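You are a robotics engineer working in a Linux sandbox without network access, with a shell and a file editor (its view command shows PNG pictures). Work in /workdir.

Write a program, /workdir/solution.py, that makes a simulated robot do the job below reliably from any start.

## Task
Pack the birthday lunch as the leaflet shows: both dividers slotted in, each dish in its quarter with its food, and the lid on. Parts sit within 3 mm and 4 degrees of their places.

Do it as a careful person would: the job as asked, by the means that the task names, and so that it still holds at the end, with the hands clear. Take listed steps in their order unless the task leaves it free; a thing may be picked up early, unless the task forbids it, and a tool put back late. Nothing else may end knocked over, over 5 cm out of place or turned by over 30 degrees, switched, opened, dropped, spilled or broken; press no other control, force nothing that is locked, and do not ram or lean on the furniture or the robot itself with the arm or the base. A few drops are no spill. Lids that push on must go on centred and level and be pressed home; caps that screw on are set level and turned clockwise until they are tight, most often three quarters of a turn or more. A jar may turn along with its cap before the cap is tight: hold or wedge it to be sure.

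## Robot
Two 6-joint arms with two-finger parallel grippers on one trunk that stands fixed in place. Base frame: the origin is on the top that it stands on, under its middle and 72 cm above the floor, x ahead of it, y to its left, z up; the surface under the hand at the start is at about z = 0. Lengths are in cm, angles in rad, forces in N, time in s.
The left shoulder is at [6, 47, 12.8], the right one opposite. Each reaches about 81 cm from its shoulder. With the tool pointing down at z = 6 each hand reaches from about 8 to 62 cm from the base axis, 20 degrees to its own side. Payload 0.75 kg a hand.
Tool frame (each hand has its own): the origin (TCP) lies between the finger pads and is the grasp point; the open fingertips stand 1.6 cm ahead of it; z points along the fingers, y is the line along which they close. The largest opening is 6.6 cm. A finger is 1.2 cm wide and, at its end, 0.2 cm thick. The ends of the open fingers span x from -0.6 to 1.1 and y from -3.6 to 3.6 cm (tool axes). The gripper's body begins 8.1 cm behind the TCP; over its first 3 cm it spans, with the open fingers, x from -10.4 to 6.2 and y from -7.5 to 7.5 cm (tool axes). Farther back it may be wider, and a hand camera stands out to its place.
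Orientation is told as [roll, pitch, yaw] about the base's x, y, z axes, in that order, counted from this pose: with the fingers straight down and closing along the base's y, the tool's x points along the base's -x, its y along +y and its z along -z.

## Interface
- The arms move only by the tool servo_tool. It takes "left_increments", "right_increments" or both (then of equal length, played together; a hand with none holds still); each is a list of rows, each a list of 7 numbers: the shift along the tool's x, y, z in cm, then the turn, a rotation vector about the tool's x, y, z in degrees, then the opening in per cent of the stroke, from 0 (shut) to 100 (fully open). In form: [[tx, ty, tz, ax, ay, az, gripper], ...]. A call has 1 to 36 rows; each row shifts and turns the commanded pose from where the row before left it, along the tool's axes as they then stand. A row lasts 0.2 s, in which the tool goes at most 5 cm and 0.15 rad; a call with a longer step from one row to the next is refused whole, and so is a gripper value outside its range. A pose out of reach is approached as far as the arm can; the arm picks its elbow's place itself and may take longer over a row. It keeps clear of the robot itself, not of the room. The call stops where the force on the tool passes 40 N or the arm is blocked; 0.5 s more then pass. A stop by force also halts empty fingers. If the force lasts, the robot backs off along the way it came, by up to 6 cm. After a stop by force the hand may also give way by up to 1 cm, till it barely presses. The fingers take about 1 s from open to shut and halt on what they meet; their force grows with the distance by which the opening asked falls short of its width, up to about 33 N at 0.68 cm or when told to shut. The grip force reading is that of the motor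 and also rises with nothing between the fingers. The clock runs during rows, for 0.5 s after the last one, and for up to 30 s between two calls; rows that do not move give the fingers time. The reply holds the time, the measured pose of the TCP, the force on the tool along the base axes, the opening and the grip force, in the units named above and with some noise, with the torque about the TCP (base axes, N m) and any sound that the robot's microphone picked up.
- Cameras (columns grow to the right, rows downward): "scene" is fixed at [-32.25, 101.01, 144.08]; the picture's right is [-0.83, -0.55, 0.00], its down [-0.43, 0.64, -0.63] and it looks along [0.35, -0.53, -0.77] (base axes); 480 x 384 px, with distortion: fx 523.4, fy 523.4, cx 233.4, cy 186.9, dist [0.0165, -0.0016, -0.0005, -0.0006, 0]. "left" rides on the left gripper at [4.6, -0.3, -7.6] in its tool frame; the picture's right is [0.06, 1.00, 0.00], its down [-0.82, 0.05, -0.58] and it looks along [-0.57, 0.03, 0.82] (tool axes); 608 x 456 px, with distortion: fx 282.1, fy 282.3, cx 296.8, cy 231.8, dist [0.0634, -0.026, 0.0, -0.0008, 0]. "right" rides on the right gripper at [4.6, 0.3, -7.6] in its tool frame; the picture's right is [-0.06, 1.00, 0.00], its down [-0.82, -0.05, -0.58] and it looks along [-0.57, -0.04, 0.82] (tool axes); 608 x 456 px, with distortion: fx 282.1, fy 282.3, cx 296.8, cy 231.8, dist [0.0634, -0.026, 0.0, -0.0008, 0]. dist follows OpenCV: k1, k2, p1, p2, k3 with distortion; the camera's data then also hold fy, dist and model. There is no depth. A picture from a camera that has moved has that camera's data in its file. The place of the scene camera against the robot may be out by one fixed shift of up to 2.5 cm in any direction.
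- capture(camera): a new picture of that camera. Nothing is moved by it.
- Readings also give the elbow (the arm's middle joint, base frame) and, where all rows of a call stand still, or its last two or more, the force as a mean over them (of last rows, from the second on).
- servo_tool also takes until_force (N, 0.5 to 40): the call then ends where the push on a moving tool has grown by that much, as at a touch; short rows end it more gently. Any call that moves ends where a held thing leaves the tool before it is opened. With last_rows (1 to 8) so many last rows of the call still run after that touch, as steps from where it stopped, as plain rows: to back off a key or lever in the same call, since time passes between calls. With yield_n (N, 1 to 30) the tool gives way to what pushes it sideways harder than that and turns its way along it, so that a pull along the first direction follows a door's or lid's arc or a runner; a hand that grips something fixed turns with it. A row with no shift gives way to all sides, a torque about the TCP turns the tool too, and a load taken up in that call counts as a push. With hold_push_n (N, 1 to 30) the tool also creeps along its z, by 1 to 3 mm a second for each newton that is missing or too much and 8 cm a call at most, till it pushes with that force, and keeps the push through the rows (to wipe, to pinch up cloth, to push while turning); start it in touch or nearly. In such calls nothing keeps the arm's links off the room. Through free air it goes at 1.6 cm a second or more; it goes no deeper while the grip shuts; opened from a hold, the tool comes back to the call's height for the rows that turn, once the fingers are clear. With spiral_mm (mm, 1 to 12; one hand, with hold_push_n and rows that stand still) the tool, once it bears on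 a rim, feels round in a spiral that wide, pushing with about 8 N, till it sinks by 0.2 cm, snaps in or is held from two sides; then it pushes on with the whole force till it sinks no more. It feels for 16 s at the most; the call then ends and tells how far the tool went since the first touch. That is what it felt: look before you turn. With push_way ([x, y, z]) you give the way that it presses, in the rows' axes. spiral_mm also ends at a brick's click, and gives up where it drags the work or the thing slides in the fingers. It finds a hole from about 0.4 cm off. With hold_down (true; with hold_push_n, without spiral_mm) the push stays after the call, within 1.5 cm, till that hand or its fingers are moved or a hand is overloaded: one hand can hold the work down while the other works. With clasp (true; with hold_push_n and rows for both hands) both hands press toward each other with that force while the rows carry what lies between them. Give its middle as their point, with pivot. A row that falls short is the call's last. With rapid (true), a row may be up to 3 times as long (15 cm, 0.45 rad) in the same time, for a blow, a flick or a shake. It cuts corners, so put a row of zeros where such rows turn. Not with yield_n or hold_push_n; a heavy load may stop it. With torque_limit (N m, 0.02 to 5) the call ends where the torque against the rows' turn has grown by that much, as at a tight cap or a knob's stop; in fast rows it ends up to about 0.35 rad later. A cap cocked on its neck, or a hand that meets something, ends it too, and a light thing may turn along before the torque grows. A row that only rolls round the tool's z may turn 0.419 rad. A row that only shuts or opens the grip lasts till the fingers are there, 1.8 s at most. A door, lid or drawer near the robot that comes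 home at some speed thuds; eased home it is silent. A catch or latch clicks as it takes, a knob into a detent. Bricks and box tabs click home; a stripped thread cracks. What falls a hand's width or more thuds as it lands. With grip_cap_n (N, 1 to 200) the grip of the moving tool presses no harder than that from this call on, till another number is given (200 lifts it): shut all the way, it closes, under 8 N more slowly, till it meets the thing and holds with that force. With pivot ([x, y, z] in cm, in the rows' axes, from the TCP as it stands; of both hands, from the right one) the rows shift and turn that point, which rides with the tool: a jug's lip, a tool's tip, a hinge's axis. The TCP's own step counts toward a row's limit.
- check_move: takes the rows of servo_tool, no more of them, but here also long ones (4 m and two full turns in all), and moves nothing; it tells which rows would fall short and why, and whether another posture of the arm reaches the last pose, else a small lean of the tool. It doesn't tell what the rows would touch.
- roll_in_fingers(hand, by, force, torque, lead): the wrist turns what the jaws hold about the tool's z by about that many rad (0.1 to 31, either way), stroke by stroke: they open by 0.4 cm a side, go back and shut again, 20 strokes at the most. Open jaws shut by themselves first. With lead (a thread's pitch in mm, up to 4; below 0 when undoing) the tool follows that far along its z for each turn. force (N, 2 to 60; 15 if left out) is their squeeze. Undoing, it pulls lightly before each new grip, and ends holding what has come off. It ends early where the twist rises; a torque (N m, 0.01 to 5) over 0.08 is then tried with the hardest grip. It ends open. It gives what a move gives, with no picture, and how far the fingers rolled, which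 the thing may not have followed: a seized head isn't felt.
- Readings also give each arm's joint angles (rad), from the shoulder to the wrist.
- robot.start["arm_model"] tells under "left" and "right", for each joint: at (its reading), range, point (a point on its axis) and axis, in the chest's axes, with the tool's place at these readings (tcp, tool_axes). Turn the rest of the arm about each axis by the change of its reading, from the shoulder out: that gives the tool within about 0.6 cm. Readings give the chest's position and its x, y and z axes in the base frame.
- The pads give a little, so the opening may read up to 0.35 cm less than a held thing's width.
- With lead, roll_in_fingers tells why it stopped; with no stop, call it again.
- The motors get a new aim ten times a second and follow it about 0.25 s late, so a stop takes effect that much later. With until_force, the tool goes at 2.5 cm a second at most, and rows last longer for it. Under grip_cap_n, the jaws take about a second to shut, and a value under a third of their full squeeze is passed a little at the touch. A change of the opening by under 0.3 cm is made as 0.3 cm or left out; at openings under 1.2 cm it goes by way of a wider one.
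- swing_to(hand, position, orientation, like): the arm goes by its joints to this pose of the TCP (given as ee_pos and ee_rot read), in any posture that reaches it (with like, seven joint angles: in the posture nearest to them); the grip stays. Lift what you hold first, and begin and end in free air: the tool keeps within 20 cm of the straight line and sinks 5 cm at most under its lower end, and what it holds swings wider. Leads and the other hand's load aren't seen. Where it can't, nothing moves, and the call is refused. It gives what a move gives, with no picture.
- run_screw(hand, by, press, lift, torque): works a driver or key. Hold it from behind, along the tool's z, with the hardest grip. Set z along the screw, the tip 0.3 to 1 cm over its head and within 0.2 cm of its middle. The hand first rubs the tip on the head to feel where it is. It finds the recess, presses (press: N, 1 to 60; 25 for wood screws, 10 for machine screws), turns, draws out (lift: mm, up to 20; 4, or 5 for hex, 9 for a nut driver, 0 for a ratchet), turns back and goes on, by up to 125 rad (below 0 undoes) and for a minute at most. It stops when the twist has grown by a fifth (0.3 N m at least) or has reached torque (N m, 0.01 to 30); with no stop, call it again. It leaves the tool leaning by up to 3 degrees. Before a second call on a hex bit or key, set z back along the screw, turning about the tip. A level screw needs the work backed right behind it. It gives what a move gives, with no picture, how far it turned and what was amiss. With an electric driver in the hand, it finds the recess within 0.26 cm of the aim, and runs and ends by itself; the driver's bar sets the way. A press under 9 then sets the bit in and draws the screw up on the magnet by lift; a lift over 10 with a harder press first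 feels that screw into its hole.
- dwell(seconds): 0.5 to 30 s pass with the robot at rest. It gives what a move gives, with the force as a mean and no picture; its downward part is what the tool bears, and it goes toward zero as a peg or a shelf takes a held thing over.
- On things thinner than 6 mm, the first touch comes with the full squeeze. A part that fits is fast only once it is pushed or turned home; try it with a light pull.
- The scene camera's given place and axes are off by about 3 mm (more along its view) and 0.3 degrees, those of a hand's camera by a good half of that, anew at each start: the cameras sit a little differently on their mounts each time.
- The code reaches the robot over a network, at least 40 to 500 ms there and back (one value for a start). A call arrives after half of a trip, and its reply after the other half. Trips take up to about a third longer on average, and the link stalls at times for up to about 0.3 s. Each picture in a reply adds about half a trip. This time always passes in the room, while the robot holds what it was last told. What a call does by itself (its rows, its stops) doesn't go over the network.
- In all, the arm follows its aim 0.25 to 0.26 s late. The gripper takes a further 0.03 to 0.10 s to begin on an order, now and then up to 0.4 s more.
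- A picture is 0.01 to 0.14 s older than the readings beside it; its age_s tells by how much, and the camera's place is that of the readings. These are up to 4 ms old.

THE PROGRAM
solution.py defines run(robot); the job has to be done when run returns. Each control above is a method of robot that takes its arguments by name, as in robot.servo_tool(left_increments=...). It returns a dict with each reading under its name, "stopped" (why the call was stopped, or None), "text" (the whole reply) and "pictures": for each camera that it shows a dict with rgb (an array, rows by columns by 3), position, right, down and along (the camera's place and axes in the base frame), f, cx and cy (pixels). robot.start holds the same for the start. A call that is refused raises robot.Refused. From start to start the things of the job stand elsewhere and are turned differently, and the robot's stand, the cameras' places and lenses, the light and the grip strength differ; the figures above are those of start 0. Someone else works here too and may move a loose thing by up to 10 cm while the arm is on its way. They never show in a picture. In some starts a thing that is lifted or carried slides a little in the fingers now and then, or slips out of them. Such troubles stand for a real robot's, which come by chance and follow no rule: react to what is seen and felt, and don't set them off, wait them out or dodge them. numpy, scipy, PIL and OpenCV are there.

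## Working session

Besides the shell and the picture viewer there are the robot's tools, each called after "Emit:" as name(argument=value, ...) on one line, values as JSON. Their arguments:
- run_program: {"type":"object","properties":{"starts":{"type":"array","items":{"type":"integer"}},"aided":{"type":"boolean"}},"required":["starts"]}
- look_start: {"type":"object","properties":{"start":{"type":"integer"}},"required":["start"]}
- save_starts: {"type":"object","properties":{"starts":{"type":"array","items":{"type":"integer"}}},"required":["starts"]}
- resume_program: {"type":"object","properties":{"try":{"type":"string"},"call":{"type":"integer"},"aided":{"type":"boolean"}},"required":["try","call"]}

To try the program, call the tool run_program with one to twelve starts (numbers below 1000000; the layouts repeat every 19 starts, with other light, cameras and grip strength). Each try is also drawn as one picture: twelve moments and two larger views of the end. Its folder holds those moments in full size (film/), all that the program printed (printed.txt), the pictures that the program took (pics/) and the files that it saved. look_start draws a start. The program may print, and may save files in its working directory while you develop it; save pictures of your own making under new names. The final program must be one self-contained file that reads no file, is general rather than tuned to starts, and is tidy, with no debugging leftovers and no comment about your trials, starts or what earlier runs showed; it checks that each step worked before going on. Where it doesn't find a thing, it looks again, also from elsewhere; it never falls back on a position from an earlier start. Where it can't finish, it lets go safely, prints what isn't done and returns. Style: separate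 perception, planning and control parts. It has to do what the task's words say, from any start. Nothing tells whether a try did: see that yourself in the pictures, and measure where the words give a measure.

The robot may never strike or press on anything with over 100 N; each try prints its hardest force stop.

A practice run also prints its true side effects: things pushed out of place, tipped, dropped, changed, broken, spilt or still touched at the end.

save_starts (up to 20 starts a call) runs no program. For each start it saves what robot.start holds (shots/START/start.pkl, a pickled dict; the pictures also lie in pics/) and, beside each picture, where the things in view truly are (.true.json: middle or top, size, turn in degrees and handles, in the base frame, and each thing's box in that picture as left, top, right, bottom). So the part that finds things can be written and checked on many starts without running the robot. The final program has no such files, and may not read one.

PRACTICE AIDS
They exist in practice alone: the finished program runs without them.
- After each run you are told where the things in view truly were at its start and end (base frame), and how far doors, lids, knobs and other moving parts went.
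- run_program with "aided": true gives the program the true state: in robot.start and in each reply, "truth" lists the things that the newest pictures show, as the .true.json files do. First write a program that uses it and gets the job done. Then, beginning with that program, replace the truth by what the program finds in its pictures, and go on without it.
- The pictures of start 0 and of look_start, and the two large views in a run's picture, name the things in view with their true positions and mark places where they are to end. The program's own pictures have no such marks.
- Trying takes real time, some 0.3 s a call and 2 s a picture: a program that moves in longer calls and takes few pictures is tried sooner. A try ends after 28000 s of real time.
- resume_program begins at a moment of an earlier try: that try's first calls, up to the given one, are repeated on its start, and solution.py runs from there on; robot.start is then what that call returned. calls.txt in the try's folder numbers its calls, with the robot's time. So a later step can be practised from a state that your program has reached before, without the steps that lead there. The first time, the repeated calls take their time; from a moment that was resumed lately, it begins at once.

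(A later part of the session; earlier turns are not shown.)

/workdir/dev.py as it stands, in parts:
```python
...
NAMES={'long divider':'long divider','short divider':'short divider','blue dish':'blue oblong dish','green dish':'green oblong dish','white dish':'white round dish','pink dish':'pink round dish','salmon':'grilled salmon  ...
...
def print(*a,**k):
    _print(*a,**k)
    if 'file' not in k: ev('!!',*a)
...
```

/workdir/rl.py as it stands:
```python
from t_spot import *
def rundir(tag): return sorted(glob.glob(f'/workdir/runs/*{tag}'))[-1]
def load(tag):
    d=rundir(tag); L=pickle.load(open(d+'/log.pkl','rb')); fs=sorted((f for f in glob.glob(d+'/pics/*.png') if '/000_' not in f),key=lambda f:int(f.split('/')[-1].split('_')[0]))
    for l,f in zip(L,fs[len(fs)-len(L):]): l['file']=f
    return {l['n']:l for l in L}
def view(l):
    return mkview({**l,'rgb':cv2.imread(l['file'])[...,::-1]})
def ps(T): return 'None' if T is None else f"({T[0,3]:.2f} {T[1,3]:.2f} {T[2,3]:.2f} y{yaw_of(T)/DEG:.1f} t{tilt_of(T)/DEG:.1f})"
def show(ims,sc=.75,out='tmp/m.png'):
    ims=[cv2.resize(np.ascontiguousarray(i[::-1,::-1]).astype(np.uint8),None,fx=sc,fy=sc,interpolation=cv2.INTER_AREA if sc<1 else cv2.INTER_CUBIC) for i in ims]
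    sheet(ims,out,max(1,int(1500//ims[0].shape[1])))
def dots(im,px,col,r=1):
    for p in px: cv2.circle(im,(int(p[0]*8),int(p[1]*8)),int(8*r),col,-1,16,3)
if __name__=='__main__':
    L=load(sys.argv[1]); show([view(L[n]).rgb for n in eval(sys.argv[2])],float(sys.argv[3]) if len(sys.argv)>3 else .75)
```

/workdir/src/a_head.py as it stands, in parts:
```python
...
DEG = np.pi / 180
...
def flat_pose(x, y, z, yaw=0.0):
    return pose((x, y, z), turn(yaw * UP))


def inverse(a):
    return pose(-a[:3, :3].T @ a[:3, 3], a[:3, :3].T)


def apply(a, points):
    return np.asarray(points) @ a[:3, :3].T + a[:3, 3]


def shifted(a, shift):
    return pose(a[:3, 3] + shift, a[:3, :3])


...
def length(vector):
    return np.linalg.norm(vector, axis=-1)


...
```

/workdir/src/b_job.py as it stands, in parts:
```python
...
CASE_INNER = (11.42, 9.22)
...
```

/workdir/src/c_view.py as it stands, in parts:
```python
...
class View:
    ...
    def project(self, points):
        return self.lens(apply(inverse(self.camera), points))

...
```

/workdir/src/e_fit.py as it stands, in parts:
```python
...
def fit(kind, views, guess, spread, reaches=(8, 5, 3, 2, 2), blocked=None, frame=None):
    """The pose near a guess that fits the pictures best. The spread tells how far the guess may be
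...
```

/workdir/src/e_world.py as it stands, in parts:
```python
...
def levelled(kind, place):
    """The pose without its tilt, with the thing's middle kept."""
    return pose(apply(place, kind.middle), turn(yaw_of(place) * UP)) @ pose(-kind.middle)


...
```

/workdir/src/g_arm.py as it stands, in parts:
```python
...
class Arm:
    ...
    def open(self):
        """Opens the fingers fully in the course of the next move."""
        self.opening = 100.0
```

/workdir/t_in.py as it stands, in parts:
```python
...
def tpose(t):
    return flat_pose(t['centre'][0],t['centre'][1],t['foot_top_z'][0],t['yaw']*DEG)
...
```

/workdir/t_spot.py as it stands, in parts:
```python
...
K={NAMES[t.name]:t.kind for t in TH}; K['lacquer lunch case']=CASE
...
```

```bash
cd /workdir && head -3 runs/024_start44/events.txt | cut -c1-160; grep -h "seated lid" runs/02[2-4]_*/events.txt | cut -c1-120; for t in 023_start5:95 023_start13:102 024_start40:56; do d=${t%:*}; n=${t#*:}; awk -v n=$n '$1>=n-1 && $1<=n' runs/$d/texts.txt | cut -c1-110; awk -v n=$n '$1>=n-6 && $1<=n+4' runs/$d/events.txt | cut -c1-150; done; grep -h "pressed" runs/02[34]_*/events.txt | awk '{print $5}' | sort -n | tr '\n' ' '
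```

```text
34 locate long divider r 0.78/0.79 (27.81 -35.48 1.04 y3.7 t21.3) true(29.3 -35.5 0.8 y0.0 t0)
38 locate long divider r 0.62/0.98 (29.43 -35.41 0.00 y-0.7 t0.0) true(29.3 -35.5 0.8 y0.0 t0)
40   confirm 0.59/0.65 [-0.   -0.07 -0.    0.  ]
713 seated lid r 0.66/0.73 (26.17 -6.39 4.98 y86.0 t0.6) true(26.9 -6.1 4.9 y87.0 t0)
745 seated lid r 0.66/0.68 (26.35 -16.31 5.01 y84.5 t1.5) true(26.6 -16.4 4.9 y85.0 t0)
768 seated lid r 0.65/0.68 (26.40 -16.25 5.02 y84.4 t1.4) true(26.7 -16.3 4.9 y85.0 t0)
826 seated lid r 0.65/0.66 (26.49 -16.17 5.05 y84.5 t1.4) true(26.8 -16.2 4.9 y85.0 t0)
852 seated lid r 0.65/0.68 (26.46 -16.22 5.02 y84.5 t1.4) true(26.7 -16.3 4.9 y85.0 t0)
906 seated lid r 0.65/0.67 (26.48 -16.11 5.03 y84.7 t1.4) true(26.8 -16.1 4.9 y85.0 t0)
929 seated lid r 0.64/0.68 (26.40 -16.18 5.03 y84.4 t1.3) true(26.7 -16.2 4.9 y85.0 t0)
995 seated lid r 0.64/0.67 (26.52 -16.12 5.02 y84.4 t1.4) true(26.8 -16.1 4.9 y85.0 t0)
1021 seated lid r 0.64/0.68 (26.50 -16.18 5.00 y84.4 t1.2) true(26.8 -16.2 4.9 y85.0 t0)
1074 seated lid r 0.64/0.67 (26.42 -16.18 5.00 y84.4 t1.3) true(26.7 -16.2 4.9 y85.0 t0)
1098 seated lid r 0.64/0.67 (26.46 -16.12 4.99 y84.4 t1.3) true(26.7 -16.1 4.9 y85.0 t0)
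1149 seated lid r 0.64/0.67 (26.54 -16.00 5.02 y84.4 t1.3) true(26.8 -16.0 4.9 y85.0 t0)
1184 seated lid r 0.64/0.67 (26.51 -16.11 5.00 y84.5 t1.4) true(26.7 -16.1 4.9 y85.0 t0)
1240 seated lid r 0.65/0.67 (26.52 -15.97 5.01 y84.4 t1.3) true(26.8 -16.0 4.9 y85.0 t0)
1264 seated lid r 0.65/0.67 (26.46 -16.05 5.03 y84.4 t1.2) true(26.7 -16.1 4.9 y85.0 t0)
1314 seated lid r 0.65/0.67 (26.50 -16.02 5.03 y84.4 t1.3) true(26.7 -16.0 4.9 y85.0 t0)
1339 seated lid r 0.63/0.67 (26.60 -15.89 4.99 y84.3 t1.4) true(26.8 -15.9 4.9 y85.0 t0)
1397 seated lid r 0.63/0.67 (26.75 -15.78 5.00 y84.2 t1.5) true(27.0 -15.8 4.9 y85.0 t0)
1422 seated lid r 0.64/0.67 (26.68 -15.89 5.01 y84.3 t1.2) true(26.9 -15.9 4.9 y85.0 t0)
1476 seated lid r 0.65/0.67 (26.65 -15.97 5.01 y84.3 t1.2) true(26.9 -16.0 4.9 y85.0 t0)
1500 seated lid r 0.65/0.67 (26.62 -15.90 5.00 y84.3 t1.3) true(26.8 -15.9 4.9 y85.0 t0)
1552 seated lid r 0.65/0.67 (26.87 -15.66 5.01 y84.3 t1.2) true(27.1 -15.7 4.9 y85.0 t0)
1576 seated lid r 0.65/0.67 (26.80 -15.72 5.05 y84.4 t1.1) true(27.0 -15.7 4.9 y85.0 t0)
1631 seated lid r 0.65/0.67 (26.74 -15.73 5.02 y84.4 t1.2) true(27.0 -15.7 4.9 y85.0 t0)
1659 seated lid r 0.65/0.68 (26.75 -15.75 5.02 y84.5 t1.2) true(27.0 -15.7 4.9 y85.0 t0)
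1716 seated lid r 0.65/0.67 (26.77 -15.65 4.99 y84.3 t1.3) true(27.0 -15.7 4.9 y85.0 t0)
1741 seated lid r 0.63/0.67 (26.74 -15.70 4.98 y84.4 t1.3) true(27.0 -15.7 4.9 y85.0 t0)
1793 seated lid r 0.63/0.67 (26.91 -15.50 5.01 y84.5 t1.2) true(27.1 -15.5 4.9 y85.0 t0)
1818 seated lid r 0.64/0.67 (26.82 -15.63 4.98 y84.4 t1.3) true(27.0 -15.6 4.9 y85.0 t0)
1875 seated lid r 0.65/0.67 (26.88 -15.58 5.01 y84.4 t1.1) true(27.1 -15.6 4.9 y85.0 t0)
1899 seated lid r 0.64/0.67 (26.87 -15.61 4.99 y84.4 t1.3) true(27.1 -15.6 4.9 y85.0 t0)
1951 seated lid r 0.65/0.68 (26.88 -15.59 5.02 y84.7 t1.1) true(27.1 -15.5 4.9 y85.0 t0)
1980 seated lid r 0.65/0.67 (26.82 -15.50 5.01 y84.7 t1.2) true(27.1 -15.5 4.9 y85.0 t0)
2033 seated lid r 0.64/0.67 (26.94 -15.47 4.99 y84.5 t1.2) true(27.2 -15.5 4.9 y85.0 t0)
2056 seated lid r 0.65/0.67 (26.90 -15.49 4.99 y84.5 t1.1) true(27.1 -15.5 4.9 y85.0 t0)
2106 seated lid r 0.64/0.67 (26.89 -15.48 5.01 y84.6 t1.3) true(27.1 -15.4 4.9 y85.0 t0)
673 seated lid r 0.68/0.73 (27.69 -9.01 5.01 y90.1 t0.6) true(27.2 -8.4 4.9 y91.0 t0)
922 seated lid r 0.71/0.77 (28.56 15.40 5.08 y90.6 t0.7) true(28.4 15.3 4.9 y90.0 t0)
604 seated lid r 0.78/0.73 (26.85 -7.54 5.04 y89.3 t0.2) true(27.2 -7.6 4.9 y89.0 t0)
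932 seated lid r 0.81/0.74 (27.96 4.48 5.10 y89.1 t0.9) true(27.6 4.3 4.9 y89.0 t0)
769 seated lid r 0.74/0.72 (29.25 -5.87 5.07 y87.9 t0.7) true(29.2 -5.9 4.9 y88.0 t0)
824 seated lid r 0.72/0.69 (27.33 -18.99 4.93 y-86.3 t1.1) true(27.2 -18.8 4.9 y-86.0 t0)
850 seated lid r 0.74/0.69 (27.41 -18.94 4.98 y-86.4 t0.8) true(27.3 -18.8 4.9 y-86.0 t0)
997 seated lid r 0.78/0.72 (28.51 -5.42 5.05 y90.8 t0.2) true(28.1 -5.5 4.9 y91.0 t0)
698 seated lid r 0.77/0.68 (18.32 -7.66 5.01 y90.4 t0.2) true(18.2 -7.5 4.9 y90.0 t0)
715 seated lid r 0.75/0.70 (26.12 -4.03 5.05 y91.9 t0.5) true(26.2 -4.2 4.9 y91.0 t0)
784 seated lid r 0.78/0.73 (26.67 -18.47 4.96 y84.9 t0.7) true(26.7 -18.4 4.9 y85.0 t0)
889 seated lid r 0.78/0.73 (26.78 -6.51 4.97 y87.1 t0.5) true(27.0 -6.4 4.9 y87.0 t0)
859 seated lid r 0.77/0.71 (26.85 -1.30 5.04 y84.6 t0.3) true(26.7 -1.2 4.9 y85.0 t0)
877 seated lid r 0.73/0.68 (26.52 -16.46 5.00 y84.3 t1.2) true(26.8 -16.4 4.9 y85.0 t0)
905 seated lid r 0.75/0.68 (26.58 -16.49 5.01 y84.2 t1.3) true(26.8 -16.5 4.9 y85.0 t0)
958 seated lid r 0.74/0.68 (26.64 -16.51 4.99 y84.2 t1.2) true(26.9 -16.5 4.9 y85.0 t0)
917 seated lid r 0.78/0.71 (27.27 -9.46 5.02 y89.2 t0.8) true(26.7 -8.9 4.9 y90.0 t0)
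678 seated lid r 0.79/0.77 (28.42 15.17 5.15 y90.4 t0.6) true(28.2 14.9 4.9 y90.0 t0)
750 seated lid r 0.80/0.71 (27.45 -5.06 4.98 y89.8 t0.2) true(28.1 -5.1 4.9 y90.0 t0)
674 seated lid r 0.80/0.74 (26.92 -7.16 5.06 y87.2 t0.5) true(26.8 -7.0 4.9 y88.0 t0)
623 seated lid r 0.77/0.73 (27.46 -5.74 5.06 y89.2 t0.5) true(28.0 -5.5 4.9 y90.0 t0)
686 seated lid r 0.74/0.71 (27.34 -10.09 4.96 y89.7 t0.6) true(27.2 -10.2 4.9 y90.0 t0)
94 servo_tool right t=173.2 pos=[30.33, -5.7, 6.55] F=[-2.6, -4.7, 1.5] w=0.37 ff=33.0 | right joints allow a 
95 servo_tool right t=174.7 pos=[30.28, -5.83, 6.57] F=[-1.4, -2.8, -3.3] w=0.37 ff=32.8 | right joints allow 
91   steady True 4 [-0.01 -0.09  0.1  -0.33  0.08 -0.1 ]
95 !! short divider: the short divider did not go all the way down
98   inhand firm [0. 0. 0. 0. 0. 0.] true(27.8 -5.3 7.2 y1.0 t5) (28.09 -5.46 8.23 y0.7 t0.3)
101 servo_tool right t=215.2 pos=[27.21, -19.42, 6.72] F=[-2.4, -3.3, 1.4] w=0.38 ff=28.3 | right joints allow
102 servo_tool right t=217.0 pos=[27.28, -19.39, 6.09] F=[0.1, 1.2, 0.2] w=0.38 ff=27.6 | right joints allow a
96   inhand firm [0. 0. 0. 0. 0. 0.] true(27.0 -18.4 6.1 y93.0 t3) (26.89 -18.22 6.67 y-88.0 t3.2)
98   steady True 1 [-0.05  0.02  0.03  0.07  0.11 -0.03]
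102 !! long divider: the long divider did not go all the way down
105   inhand firm [0. 0. 0. 0. 0. 0.] true(27.1 -18.9 7.1 y93.0 t4) (27.21 -18.81 7.82 y-87.8 t0.2)
55 servo_tool right t=117.8 pos=[26.68, -7.43, 6.87] F=[-1.9, -4.1, 3.1] w=0.37 ff=33.3 | right joints allow a
56 servo_tool right t=119.3 pos=[26.64, -7.57, 6.68] F=[-0.1, -2.0, -1.1] w=0.37 ff=33.3 | right joints allow 
51   inhand firm [0. 0. 0. 0. 0. 0.] true(26.9 -5.8 6.3 y-92.0 t1) (26.49 -5.92 6.75 y-92.4 t3.2)
52   steady True 0 [ 0.02 -0.05 -0.06 -0.16  0.16 -0.13]
56 !! long divider: the long divider did not go all the way down
59   inhand firm [0. 0. 0. 0. 0. 0.] true(27.0 -6.2 6.9 y-92.0 t5) (26.64 -6.52 8.27 y-92.3 t0.6)
0.34 0.38 0.52 0.57 0.58 0.58 0.58 0.59 0.59 0.59 0.59 0.60 0.61 0.61 0.62 0.63 0.63 0.64 0.64 0.64 0.65 0.65 0.65 0.65 0.65 0.65 0.66 0.66 0.66 0.67 0.68 0.69 0.69 0.69 0.70 0.81 4.92 4.92 4.92 4.94 4.94 4.95 4.95 4.95 4.95 4.96 4.97 4.97 4.97 4.98 4.98 4.98 4.98 4.99 5.00 5.01 
```

```bash
cd /workdir && cat > lev.py <<'EOF'
# wrong levels among upright sightings
import sys,glob,re
for d in sorted(sum((glob.glob(f'/workdir/runs/{p}*') for p in sys.argv[1:]),[])):
    for line in open(d+'/events.txt'):
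        m=re.match(r'(\d+) locate (.*?) ([lr]) ([\d.]+)/([\d.]+) \((\S+) (\S+) (\S+) y(\S+) t(\S+)\) true\((\S+) (\S+) (\S+) y(\S+) t(\S+)\)',line)
        if not m: continue
        x,y,z,yw,t,tx,ty,tz,tyw,tt=map(float,m.groups()[5:15])
        if (tt<3 and (abs(z-tz)>.25 or t>3)) or (tt>=3 and abs(t-tt)>5) or abs(x-tx)+abs(y-ty)>2: print(d.split('/')[-1],line.strip())
EOF
./py lev.py 024 023 022
```

```text
022_start10 600 locate pumpkin r 0.58/0.63 (38.23 -12.57 1.14 y19.7 t16.1) true(30.7 -12.8 18.2 y164.0 t7)
022_start10 610 locate pumpkin r 0.55/0.64 (36.81 -9.08 1.51 y-17.0 t45.2) true(30.8 -11.9 17.8 y-167.0 t6)
022_start10 616 locate pumpkin r 0.54/1.00 (43.98 -15.46 0.80 y20.7 t0.0) true(38.6 -10.2 18.4 y119.0 t7)
022_start10 622 locate pumpkin r 0.56/0.53 (46.02 -25.66 0.80 y48.0 t0.0) true(46.1 -19.3 17.0 y119.0 t13)
022_start10 640 locate pumpkin r 0.48/0.92 (20.78 -11.66 0.60 y37.5 t0.0) true(15.9 -12.4 18.1 y-136.0 t7)
022_start10 646 locate pumpkin r 0.51/0.54 (26.16 -11.71 1.00 y5.3 t0.0) true(23.1 -12.6 17.5 y165.0 t1)
022_start10 652 locate pumpkin r 0.62/0.68 (33.40 -18.50 2.34 y172.4 t92.6) true(28.2 -13.2 18.1 y150.0 t1)
022_start10 660 locate pumpkin r 0.50/0.47 (35.67 -8.38 0.60 y16.9 t0.0) true(31.6 -11.8 17.6 y-165.0 t1)
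022_start6 34 locate long divider r 0.82/0.75 (29.19 -35.27 0.00 y-1.0 t0.0) true(29.3 -35.5 0.8 y0.0 t0)
022_start7 324 locate blue dish l 0.85/0.76 (45.39 29.31 0.79 y76.9 t0.0) true(44.2 30.3 0.8 y-102.0 t0)
022_start7 511 locate pumpkin l 0.79/1.00 (36.30 38.81 0.78 y-33.7 t30.4) true(35.4 40.3 -0.1 y-122.0 t28)
022_start8 479 locate omelette l 0.95/1.00 (11.39 10.09 0.00 y-35.3 t0.0) true(11.2 10.0 0.0 y-36.0 t180)
022_start8 508 locate omelette l 0.91/1.00 (23.68 7.21 1.00 y-90.8 t0.0) true(23.5 7.0 1.0 y-91.0 t180)
022_start8 807 locate omelette l 0.81/1.00 (23.11 7.31 1.00 y87.4 t0.1) true(22.9 7.2 1.0 y-92.0 t180)
022_start8 833 locate omelette l 0.91/1.00 (23.71 6.96 1.00 y-89.9 t0.0) true(23.5 6.8 1.0 y90.0 t180)
023_start11 606 locate pumpkin l 0.68/1.00 (32.03 46.63 0.03 y-11.7 t0.0) true(32.0 46.5 0.8 y-102.0 t0)
023_start12 238 locate green dish l 0.57/0.87 (41.83 18.03 0.01 y77.8 t0.0) true(41.6 18.1 0.8 y-102.0 t0)
023_start13 337 locate green dish r 0.62/0.92 (18.10 0.01 0.32 y89.3 t0.1) true(17.9 0.0 0.0 y-90.0 t6)
023_start5 546 locate salmon l 0.70/0.90 (33.13 0.23 0.61 y-89.6 t0.0) true(32.7 0.2 1.0 y-89.0 t0)
023_start9 544 locate pumpkin l 0.70/0.96 (35.02 40.60 0.79 y45.5 t0.1) true(35.3 40.4 -0.2 y44.0 t17)
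024_start39 36 locate long divider r 0.75/0.72 (28.63 -34.73 0.00 y1.4 t0.0) true(28.4 -34.9 0.8 y1.0 t0)
024_start40 548 locate omelette r 0.71/0.94 (21.99 -10.00 0.61 y-92.8 t0.0) true(22.2 -9.9 1.0 y-93.0 t0)
024_start41 599 locate pumpkin l 0.63/0.51 (39.35 47.84 1.59 y-111.8 t80.0) true(38.3 46.8 0.0 y-11.0 t90)
024_start41 603 locate pumpkin l 0.56/1.00 (38.81 45.04 1.82 y168.7 t90.6) true(38.3 46.8 0.0 y-11.0 t90)
024_start41 738 locate salmon r 0.83/0.93 (32.24 4.21 0.61 y-93.8 t0.0) true(32.0 4.2 1.0 y-93.0 t0)
024_start44 34 locate long divider r 0.78/0.79 (27.81 -35.48 1.04 y3.7 t21.3) true(29.3 -35.5 0.8 y0.0 t0)
024_start44 38 locate long divider r 0.62/0.98 (29.43 -35.41 0.00 y-0.7 t0.0) true(29.3 -35.5 0.8 y0.0 t0)
024_start45 214 locate white dish l 0.94/0.85 (36.57 27.26 0.81 y1.1 t0.0) true(35.4 28.1 0.8 y-102.0 t0)
024_start45 268 locate green dish l 0.73/0.75 (42.61 17.09 0.80 y76.8 t0.0) true(41.6 18.1 0.8 y-102.0 t0)
024_start45 379 locate blue dish l 0.90/0.77 (45.39 29.28 0.80 y76.8 t0.1) true(44.2 30.3 0.8 y-102.0 t0)
024_start45 490 locate omelette r 0.70/0.96 (22.40 -17.15 0.61 y-91.7 t0.0) true(22.0 -16.6 1.0 y-90.0 t0)
024_start45 794 locate pumpkin l 0.59/0.44 (36.22 37.87 1.07 y29.6 t44.2) true(35.4 40.3 -0.1 y-122.0 t28)
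024_start45 798 locate pumpkin l 0.72/0.92 (36.34 38.78 0.86 y56.5 t30.9) true(35.4 40.3 -0.1 y-122.0 t28)
024_start46 373 locate omelette l 0.76/0.94 (18.37 58.57 2.84 y68.5 t177.1) true(18.3 58.7 0.0 y-108.0 t0)
024_start52 546 locate pumpkin r 0.67/0.94 (32.16 -10.78 0.61 y0.3 t0.1) true(32.8 -10.8 1.0 y-90.0 t0)
024_start52 570 locate pumpkin r 0.69/0.93 (32.26 -10.72 0.61 y0.1 t0.1) true(32.9 -10.7 1.0 y-180.0 t0)
024_start52 597 locate pumpkin r 0.69/0.93 (32.26 -10.86 0.61 y-89.5 t0.0) true(32.9 -10.8 1.0 y90.0 t0)
024_start52 623 locate pumpkin r 0.68/0.96 (32.19 -10.73 0.61 y0.2 t0.0) true(32.9 -10.7 1.0 y0.0 t0)
024_start52 650 locate pumpkin r 0.68/0.94 (32.33 -10.76 0.61 y0.1 t0.0) true(33.0 -10.7 1.0 y-90.0 t0)
024_start53 150 locate white dish l 0.70/0.59 (26.02 32.29 0.63 y-1.7 t23.2) true(26.4 31.9 0.8 y-102.0 t0)
```

```bash
cd /workdir && awk '$1>=365 && $1<=410' runs/024_start46/events.txt | cut -c1-150; echo; awk '$1>=420 && $1<=480' runs/022_start8/events.txt | cut -c1-150; ./py rl.py 024_start44 "[32,34,36,38]" 0.9
```

```text
367 locate omelette l None
370 locate omelette r None
373 locate omelette l 0.76/0.94 (18.37 58.57 2.84 y68.5 t177.1) true(18.3 58.7 0.0 y-108.0 t0)
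377 locate omelette l 0.89/1.00 (18.33 58.90 -0.00 y-107.4 t0.0) true(18.3 58.7 0.0 y-108.0 t0)
379   confirm 0.92/1.00 [ 0.01 -0.02 -0.    0.1 ]
383   confirm 0.90/1.00 [-0.03 -0.01 -0.01 -0.01]
388   took l goal cost 2.0 pitch 18 w 2.64
389   inhand SLID [-0.33  0.01  0.18  0.01 -7.46  0.18] true(18.3 58.7 7.2 y-107.0 t1) (18.58 58.81 6.97 y-107.5 t6.9)
392   inhand firm [ 0.    0.01 -0.02  0.   -0.03  0.08] true(23.3 12.9 6.4 y-90.0 t8) (23.56 13.12 6.47 y-89.6 t0.8)
398   inhand firm [ 0.   -0.01 -0.01  0.   -0.03  0.06] true(23.4 10.9 2.8 y-89.0 t7) (23.70 11.14 2.94 y-89.6 t0.1)
399   steady True 0 [ 0.02  0.03 -0.08  0.04  0.38 -0.14]
401   leads l [-4 -7 -8 -1  0 -5] [ 0 -6 -5  0  0 -3]
406 locate omelette l 0.87/1.00 (23.58 11.31 1.00 y-88.9 t0.1) true(23.4 11.1 1.0 y-89.0 t0)
406   home True [0.12 0.   0.68 0.06] (3.77 -4.84 1.00 y0.7 t0.1)
410 locate salmon l 0.93/0.95 (25.49 55.05 0.80 y-102.2 t0.0) true(25.5 54.8 0.8 y-102.0 t0)

422 locate omelette l 0.94/1.00 (16.01 33.98 0.59 y-156.9 t24.5) true(15.4 33.6 -0.1 y-157.0 t25)
424   confirm 0.93/1.00 [ 0.03 -0.07 -0.   -0.64]
429   confirm 0.88/0.82 [-0.02  0.02 -0.01  0.26]
433   took l goal cost 1.7 pitch 6 w 2.65
434   inhand SLID [-0.29  0.1   1.05 -0.59  2.44 -1.03] true(15.4 33.4 7.1 y-149.0 t90) (16.67 33.88 6.78 y-156.0 t24.8)
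437   inhand firm [-0.    0.04 -0.   -0.4   0.06 -0.7 ] true(23.4 4.8 6.7 y-86.0 t67) (23.85 5.41 6.50 y-88.7 t2.0)
442   inhand firm [-0.    0.01 -0.01 -0.29  0.07 -0.3 ] true(23.1 6.6 3.3 y-86.0 t66) (23.58 7.12 3.06 y-89.1 t1.8)
447   steady True 4 [-0.06 -0.01  0.01 -0.09  0.   -0.25]
453 locate omelette l 0.91/1.00 (23.42 5.23 2.56 y169.9 t89.8) true(23.2 6.3 1.0 y73.0 t90)
453   home False [  1.97   1.56 100.64  89.76] (9.74 -5.04 2.56 y-100.6 t89.8)
455   confirm 0.92/1.00 [-0.02 -0.01  0.04 -0.02]
459   confirm 0.87/1.00 [ 0.02 -0.01 -0.   -0.04]
466   took l relay cost 19.1 pitch 55 w 3.65
467   inhand SLID [ 0.25 -0.04  0.66  0.36 -2.65 -1.79] true(23.2 5.8 6.8 y6.0 t90) (23.43 4.63 8.17 y124.6 t86.6)
479 locate omelette l 0.95/1.00 (11.39 10.09 0.00 y-35.3 t0.0) true(11.2 10.0 0.0 y-36.0 t180)Traceback (most recent call last):
  File "/workdir/rl.py", line 16, in <module>
    L=load(sys.argv[1]); show([view(L[n]).rgb for n in eval(sys.argv[2])],float(sys.argv[3]) if len(sys.argv)>3 else .75)
                                    ~^^^
KeyError: 32
```

View /workdir/tmp/m.png

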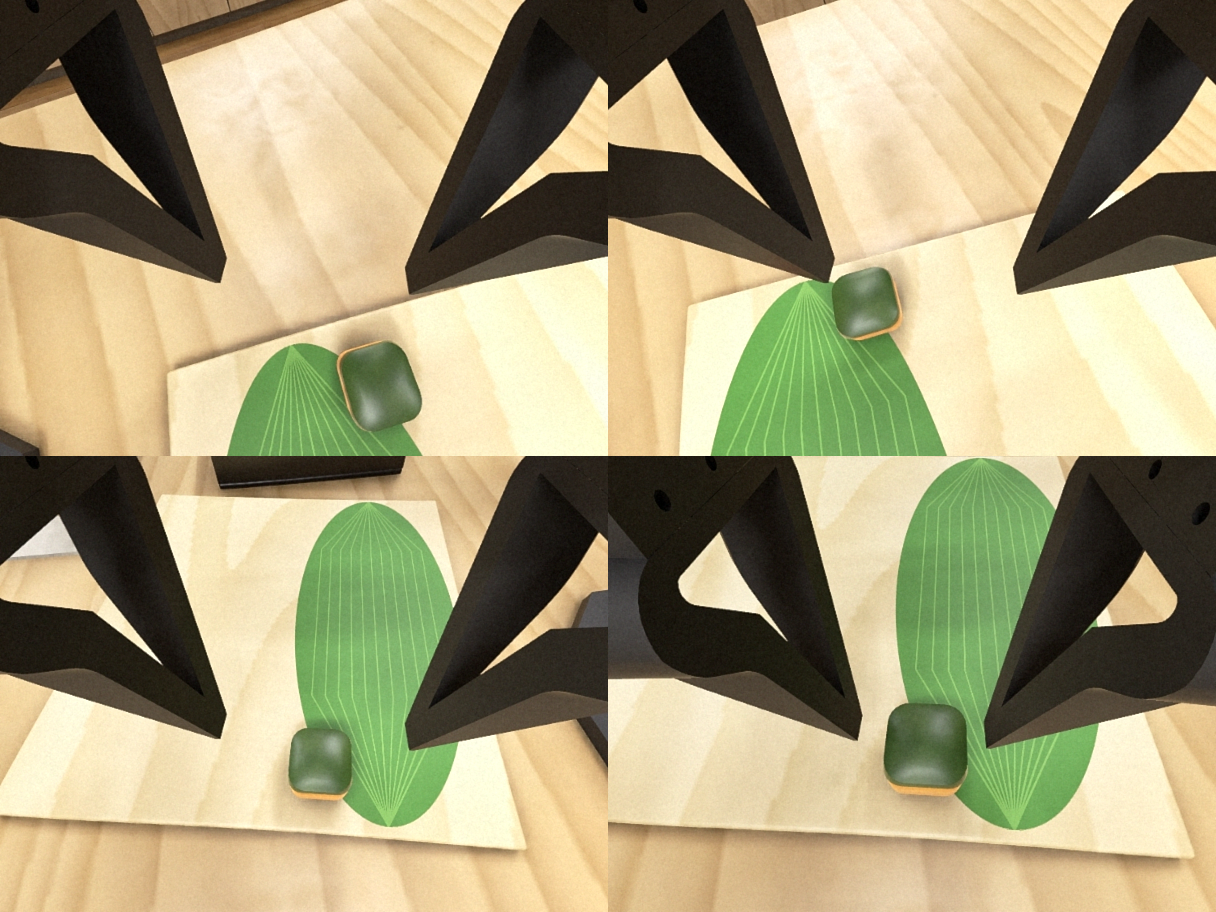

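```bash
cd /workdir && cat > tmp/t.py <<'EOF'
from rl import *
ims=[]
for tag,ns in (('024_start44',(34,36,38)),('024_start39',(34,36))):
    L=load(tag); print([n for n in L if 25<n<45])
    for n in ns:
        v=view(L[n]); im=v.rgb.astype(np.uint8).copy()
        t=[t for t in L[n]['truth'] if t['name']=='long divider'][0]
        dots(im,v.project(apply(tpose(t),K['long divider'].box)),(0,255,0),1.5); ims.append(im); print(n,ps(v.camera),[ (x[0],ps(x[1]),round(x[3],2)) for x in L[n]['things'][:2]])
show(ims,.8)
EOF
./py tmp/t.py
```

```text
[28, 31, 34, 36, 38, 40]
34 (26.69 -41.12 30.45 y176.8 t157.0) [('long divider', 'None', 0.0), ('short divider', '(29.04 -40.12 0.64 y-0.8 t0.3)', np.float64(0.86))]
36 (23.83 -34.01 24.84 y176.9 t157.0) [('long divider', '(27.81 -35.48 1.04 y3.7 t21.3)', np.float64(0.78)), ('short divider', '(29.28 -39.84 0.73 y-0.8 t0.7)', np.float64(0.8))]
38 (32.80 -38.71 24.35 y176.9 t156.9) [('long divider', '(27.81 -35.48 1.04 y3.7 t21.3)', np.float64(0.78)), ('short divider', '(29.28 -39.84 0.73 y-0.8 t0.7)', np.float64(0.8))]
[29, 33, 36, 38, 40, 42]Traceback (most recent call last):
  File "/workdir/tmp/t.py", line 6, in <module>
    v=view(L[n]); im=v.rgb.astype(np.uint8).copy()
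           ~^^^
KeyError: 34
```

View /workdir/tmp/m.png

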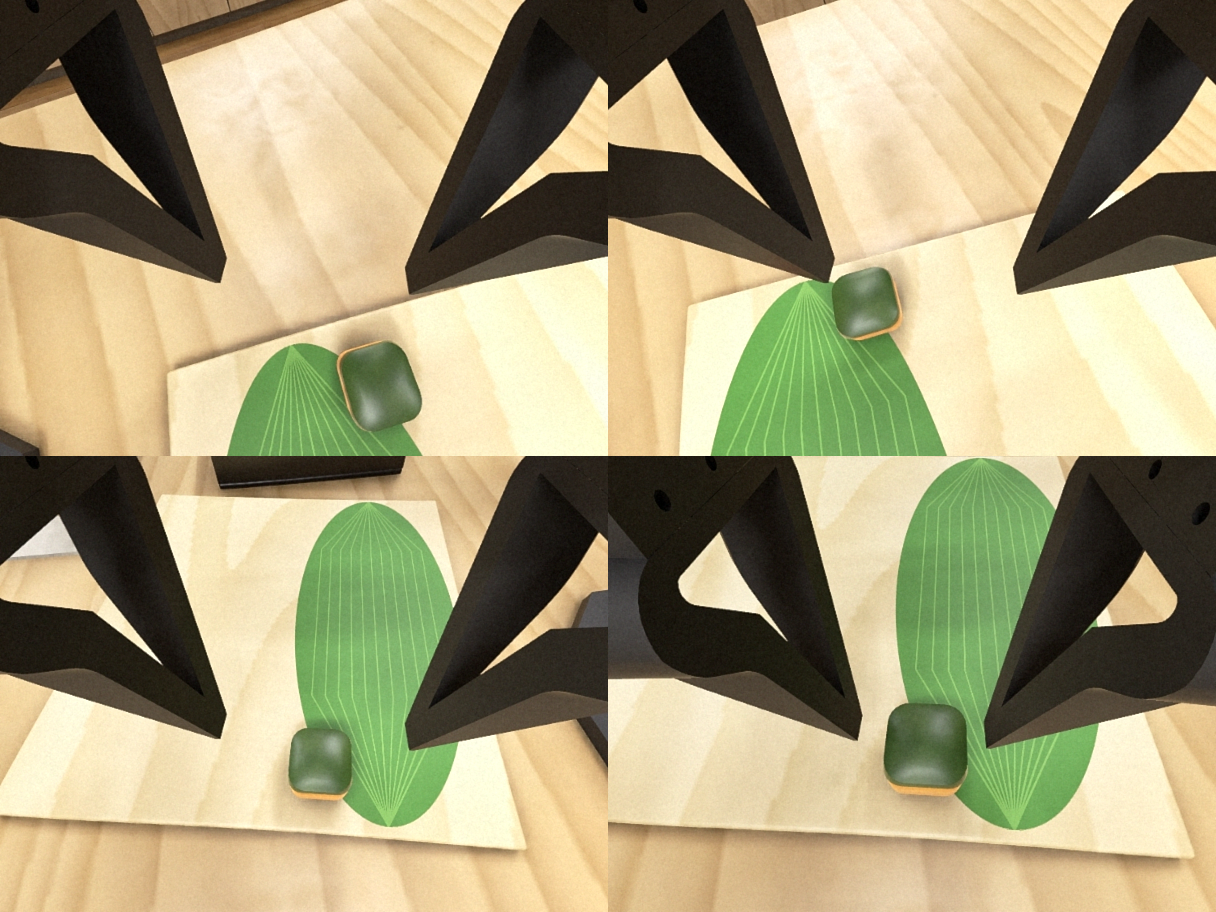

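```bash
cd /workdir && sed -i 's/(34,36))):/(33,36))):/' tmp/t.py && ./py tmp/t.py | tail -3
```

```text
[29, 33, 36, 38, 40, 42]
33 (26.68 -13.06 19.91 y-177.0 t176.2) [('long divider', 'None', 0.0), ('short divider', 'None', 0.0)]
36 (26.52 -40.72 30.47 y176.5 t156.9) [('long divider', 'None', 0.0), ('short divider', '(28.59 -39.57 0.71 y1.7 t0.5)', np.float64(0.94))]
```

View /workdir/tmp/m.png

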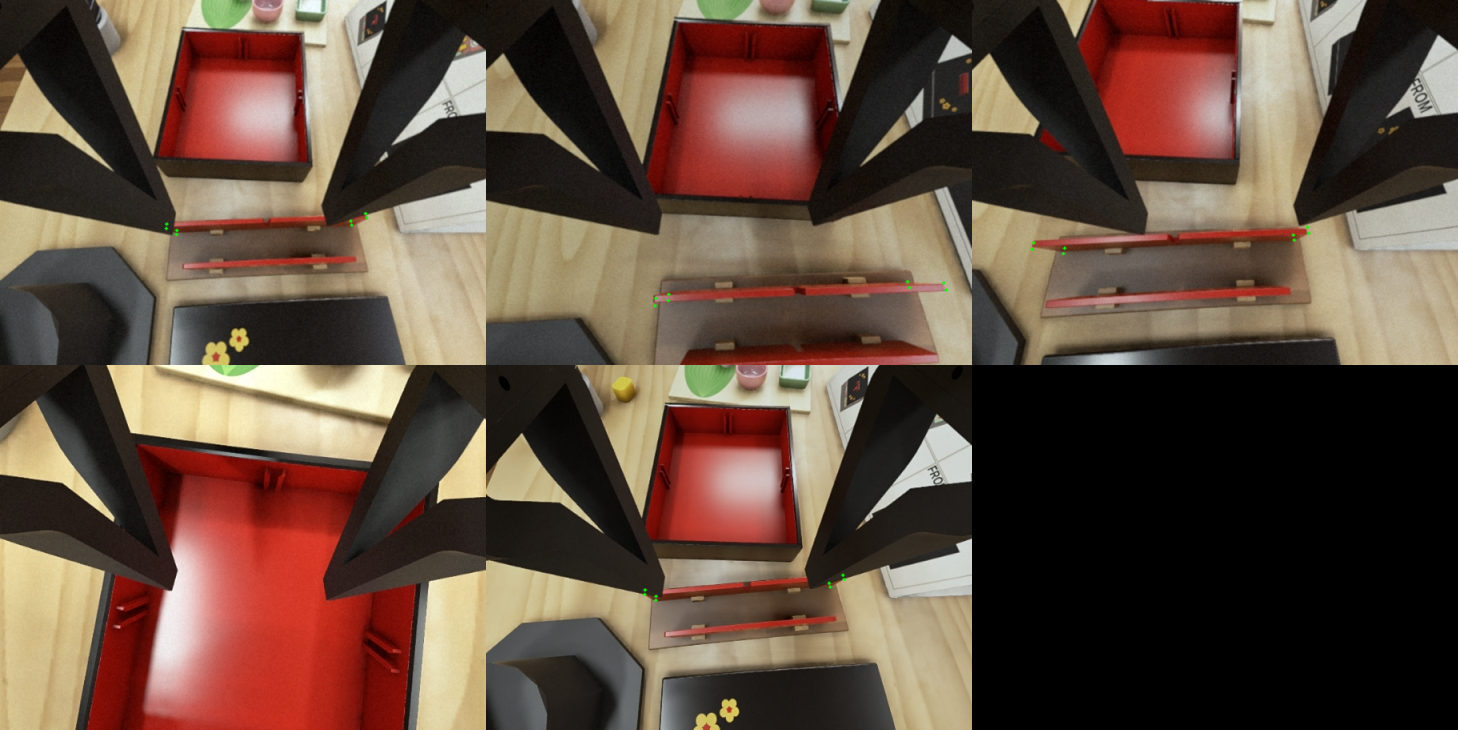

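```bash
cd /workdir && cat > tmp/t.py <<'EOF'
from rl import *
import re
rows=[]
for tag in sorted(glob.glob('runs/02[34]_*')):
    tag=tag.split('/')[-1]
    L=load(tag); ns=sorted(L)
    for line in open(f'runs/{tag}/events.txt'):
        m=re.match(r'(\d+) locate (.*?) ([lr]) ([\d.]+)/([\d.]+) \((\S+) (\S+) (\S+) y(\S+) t(\S+)\) true\((\S+) (\S+) (\S+) y(\S+) t(\S+)\)',line)
        if not m: continue
        n=int(m[1]); name=m[2]; x,y,z,yw,t=map(float,m.groups()[5:10]); tx,ty,tz,tyw,tt=map(float,m.groups()[10:15])
        if tt>3 or t>10 or n not in L: continue
        i=ns.index(n); a,b=L[ns[i-1]],L[n]
        if ns[i]-ns[i-1]!=2 or np.all(np.abs(apply(inverse(b['case']),(x,y,0))[:2])<CASE_INNER): continue
        if length(a['tool'][:3,3]-b['tool'][:3,3])>12 or a['hand']!=b['hand']: continue
        kind=K[NAMES[name]]; views=[view(a),view(b)]
        up=flat_pose(x,y,z,yw*DEG); ray=views[0].eye-apply(up,kind.middle)
        sc=[]
        for lev in (0,.8):
            seed=shifted(up,ray*(lev-z)/ray[2]); sc.append(fit(kind,views,seed,(.5,.5,.02,.003,.003,.1),(10,6,3,2,2)).score)
        seed=shifted(up,ray*(.6-z)/ray[2]); fr=fit(kind,views,seed,(1,1,.5,.15,.15,.3),(14,9,6,4,3,2,2))
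        rows.append((name,tz,sc[0],sc[1],levelled(kind,fr.place)[2,3],x,tag,n))
pickle.dump(rows,open('tmp/lev.pkl','wb'))
for name in NAMES:
    r=[q for q in rows if q[0]==name]
    for lev in (0,.8):
        rr=[q for q in r if abs(q[1]-lev)<.2]
        if not rr: continue
        d=np.array([(q[3]-q[2])*(1 if q[1]>.4 else -1) for q in rr]); e=np.array([q[4]-q[1] for q in rr])
        c=d+0.2*np.array([abs(q[4]-(.8-lev))-abs(q[4]-lev) for q in rr])
        print(name,lev,len(rr),'margin',np.percentile(d,[0,10,50]),'free z err',np.percentile(e,[0,10,50,90,100]),'comb',np.sort(c)[:3])
EOF
./py tmp/t.py
```

```text
long divider 0 4 margin [0.08 0.08 0.11] free z err [-0.08 -0.02  0.18  0.29  0.3 ] comb [0.12 0.14 0.25]
long divider 0.8 19 margin [0.04 0.07 0.12] free z err [-0.09 -0.03  0.02  0.09  0.19] comb [0.2  0.21 0.23]
short divider 0 1 margin [0.23 0.23 0.23] free z err [0.01 0.01 0.01 0.01 0.01] comb [0.39]
short divider 0.8 19 margin [0.07 0.09 0.15] free z err [-0.05  0.01  0.06  0.17  0.22] comb [0.23 0.25 0.25]
blue dish 0 3 margin [0.38 0.39 0.43] free z err [0.24 0.25 0.3  0.31 0.31] comb [0.42 0.47 0.55]
blue dish 0.8 18 margin [0.14 0.21 0.31] free z err [-0.21 -0.1   0.02  0.22  0.28] comb [0.26 0.3  0.38]
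green dish 0 4 margin [0.28 0.31 0.42] free z err [0.02 0.05 0.18 0.29 0.31] comb [0.31 0.5  0.54]
green dish 0.8 15 margin [-0.09 -0.03  0.14] free z err [-0.18 -0.17  0.06  0.15  0.25] comb [-0.01  0.06  0.07]
white dish 0 11 margin [0.08 0.15 0.55] free z err [-0.01  0.05  0.12  0.24  0.28] comb [0.13 0.22 0.25]
white dish 0.8 20 margin [0.3  0.33 0.4 ] free z err [-0.06 -0.04  0.07  0.17  0.22] comb [0.46 0.47 0.5 ]
pink dish 0.8 14 margin [-0.04  0.11  0.31] free z err [-0.37 -0.08  0.03  0.12  0.14] comb [-0.03  0.23  0.32]
salmon 0 1 margin [0.14 0.14 0.14] free z err [0.3 0.3 0.3 0.3 0.3] comb [0.18]
salmon 0.8 14 margin [0.08 0.13 0.23] free z err [-0.33 -0.06 -0.01  0.08  0.11] comb [0.1  0.27 0.31]
omelette 0 26 margin [-0.01  0.07  0.14] free z err [-0.11 -0.09  0.04  0.26  0.31] comb [0.03 0.07 0.1 ]
omelette 0.8 13 margin [0.16 0.2  0.22] free z err [-0.05  0.02  0.06  0.1   0.11] comb [0.3  0.35 0.37]
pumpkin 0 10 margin [0.05 0.06 0.19] free z err [0.05 0.06 0.18 0.3  0.34] comb [0.08 0.1  0.2 ]
pumpkin 0.8 10 margin [-0.01  0.01  0.07] free z err [-0.09 -0.04  0.05  0.13  0.13] comb [0.15 0.17 0.2 ]
rice 0.8 16 margin [0.14 0.17 0.24] free z err [-0.04 -0.02  0.03  0.1   0.13] comb [0.29 0.31 0.33]
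lid 0 24 margin [0.1  0.22 0.28] free z err [-0.13 -0.02  0.14  0.25  0.38] comb [0.11 0.25 0.29]
```

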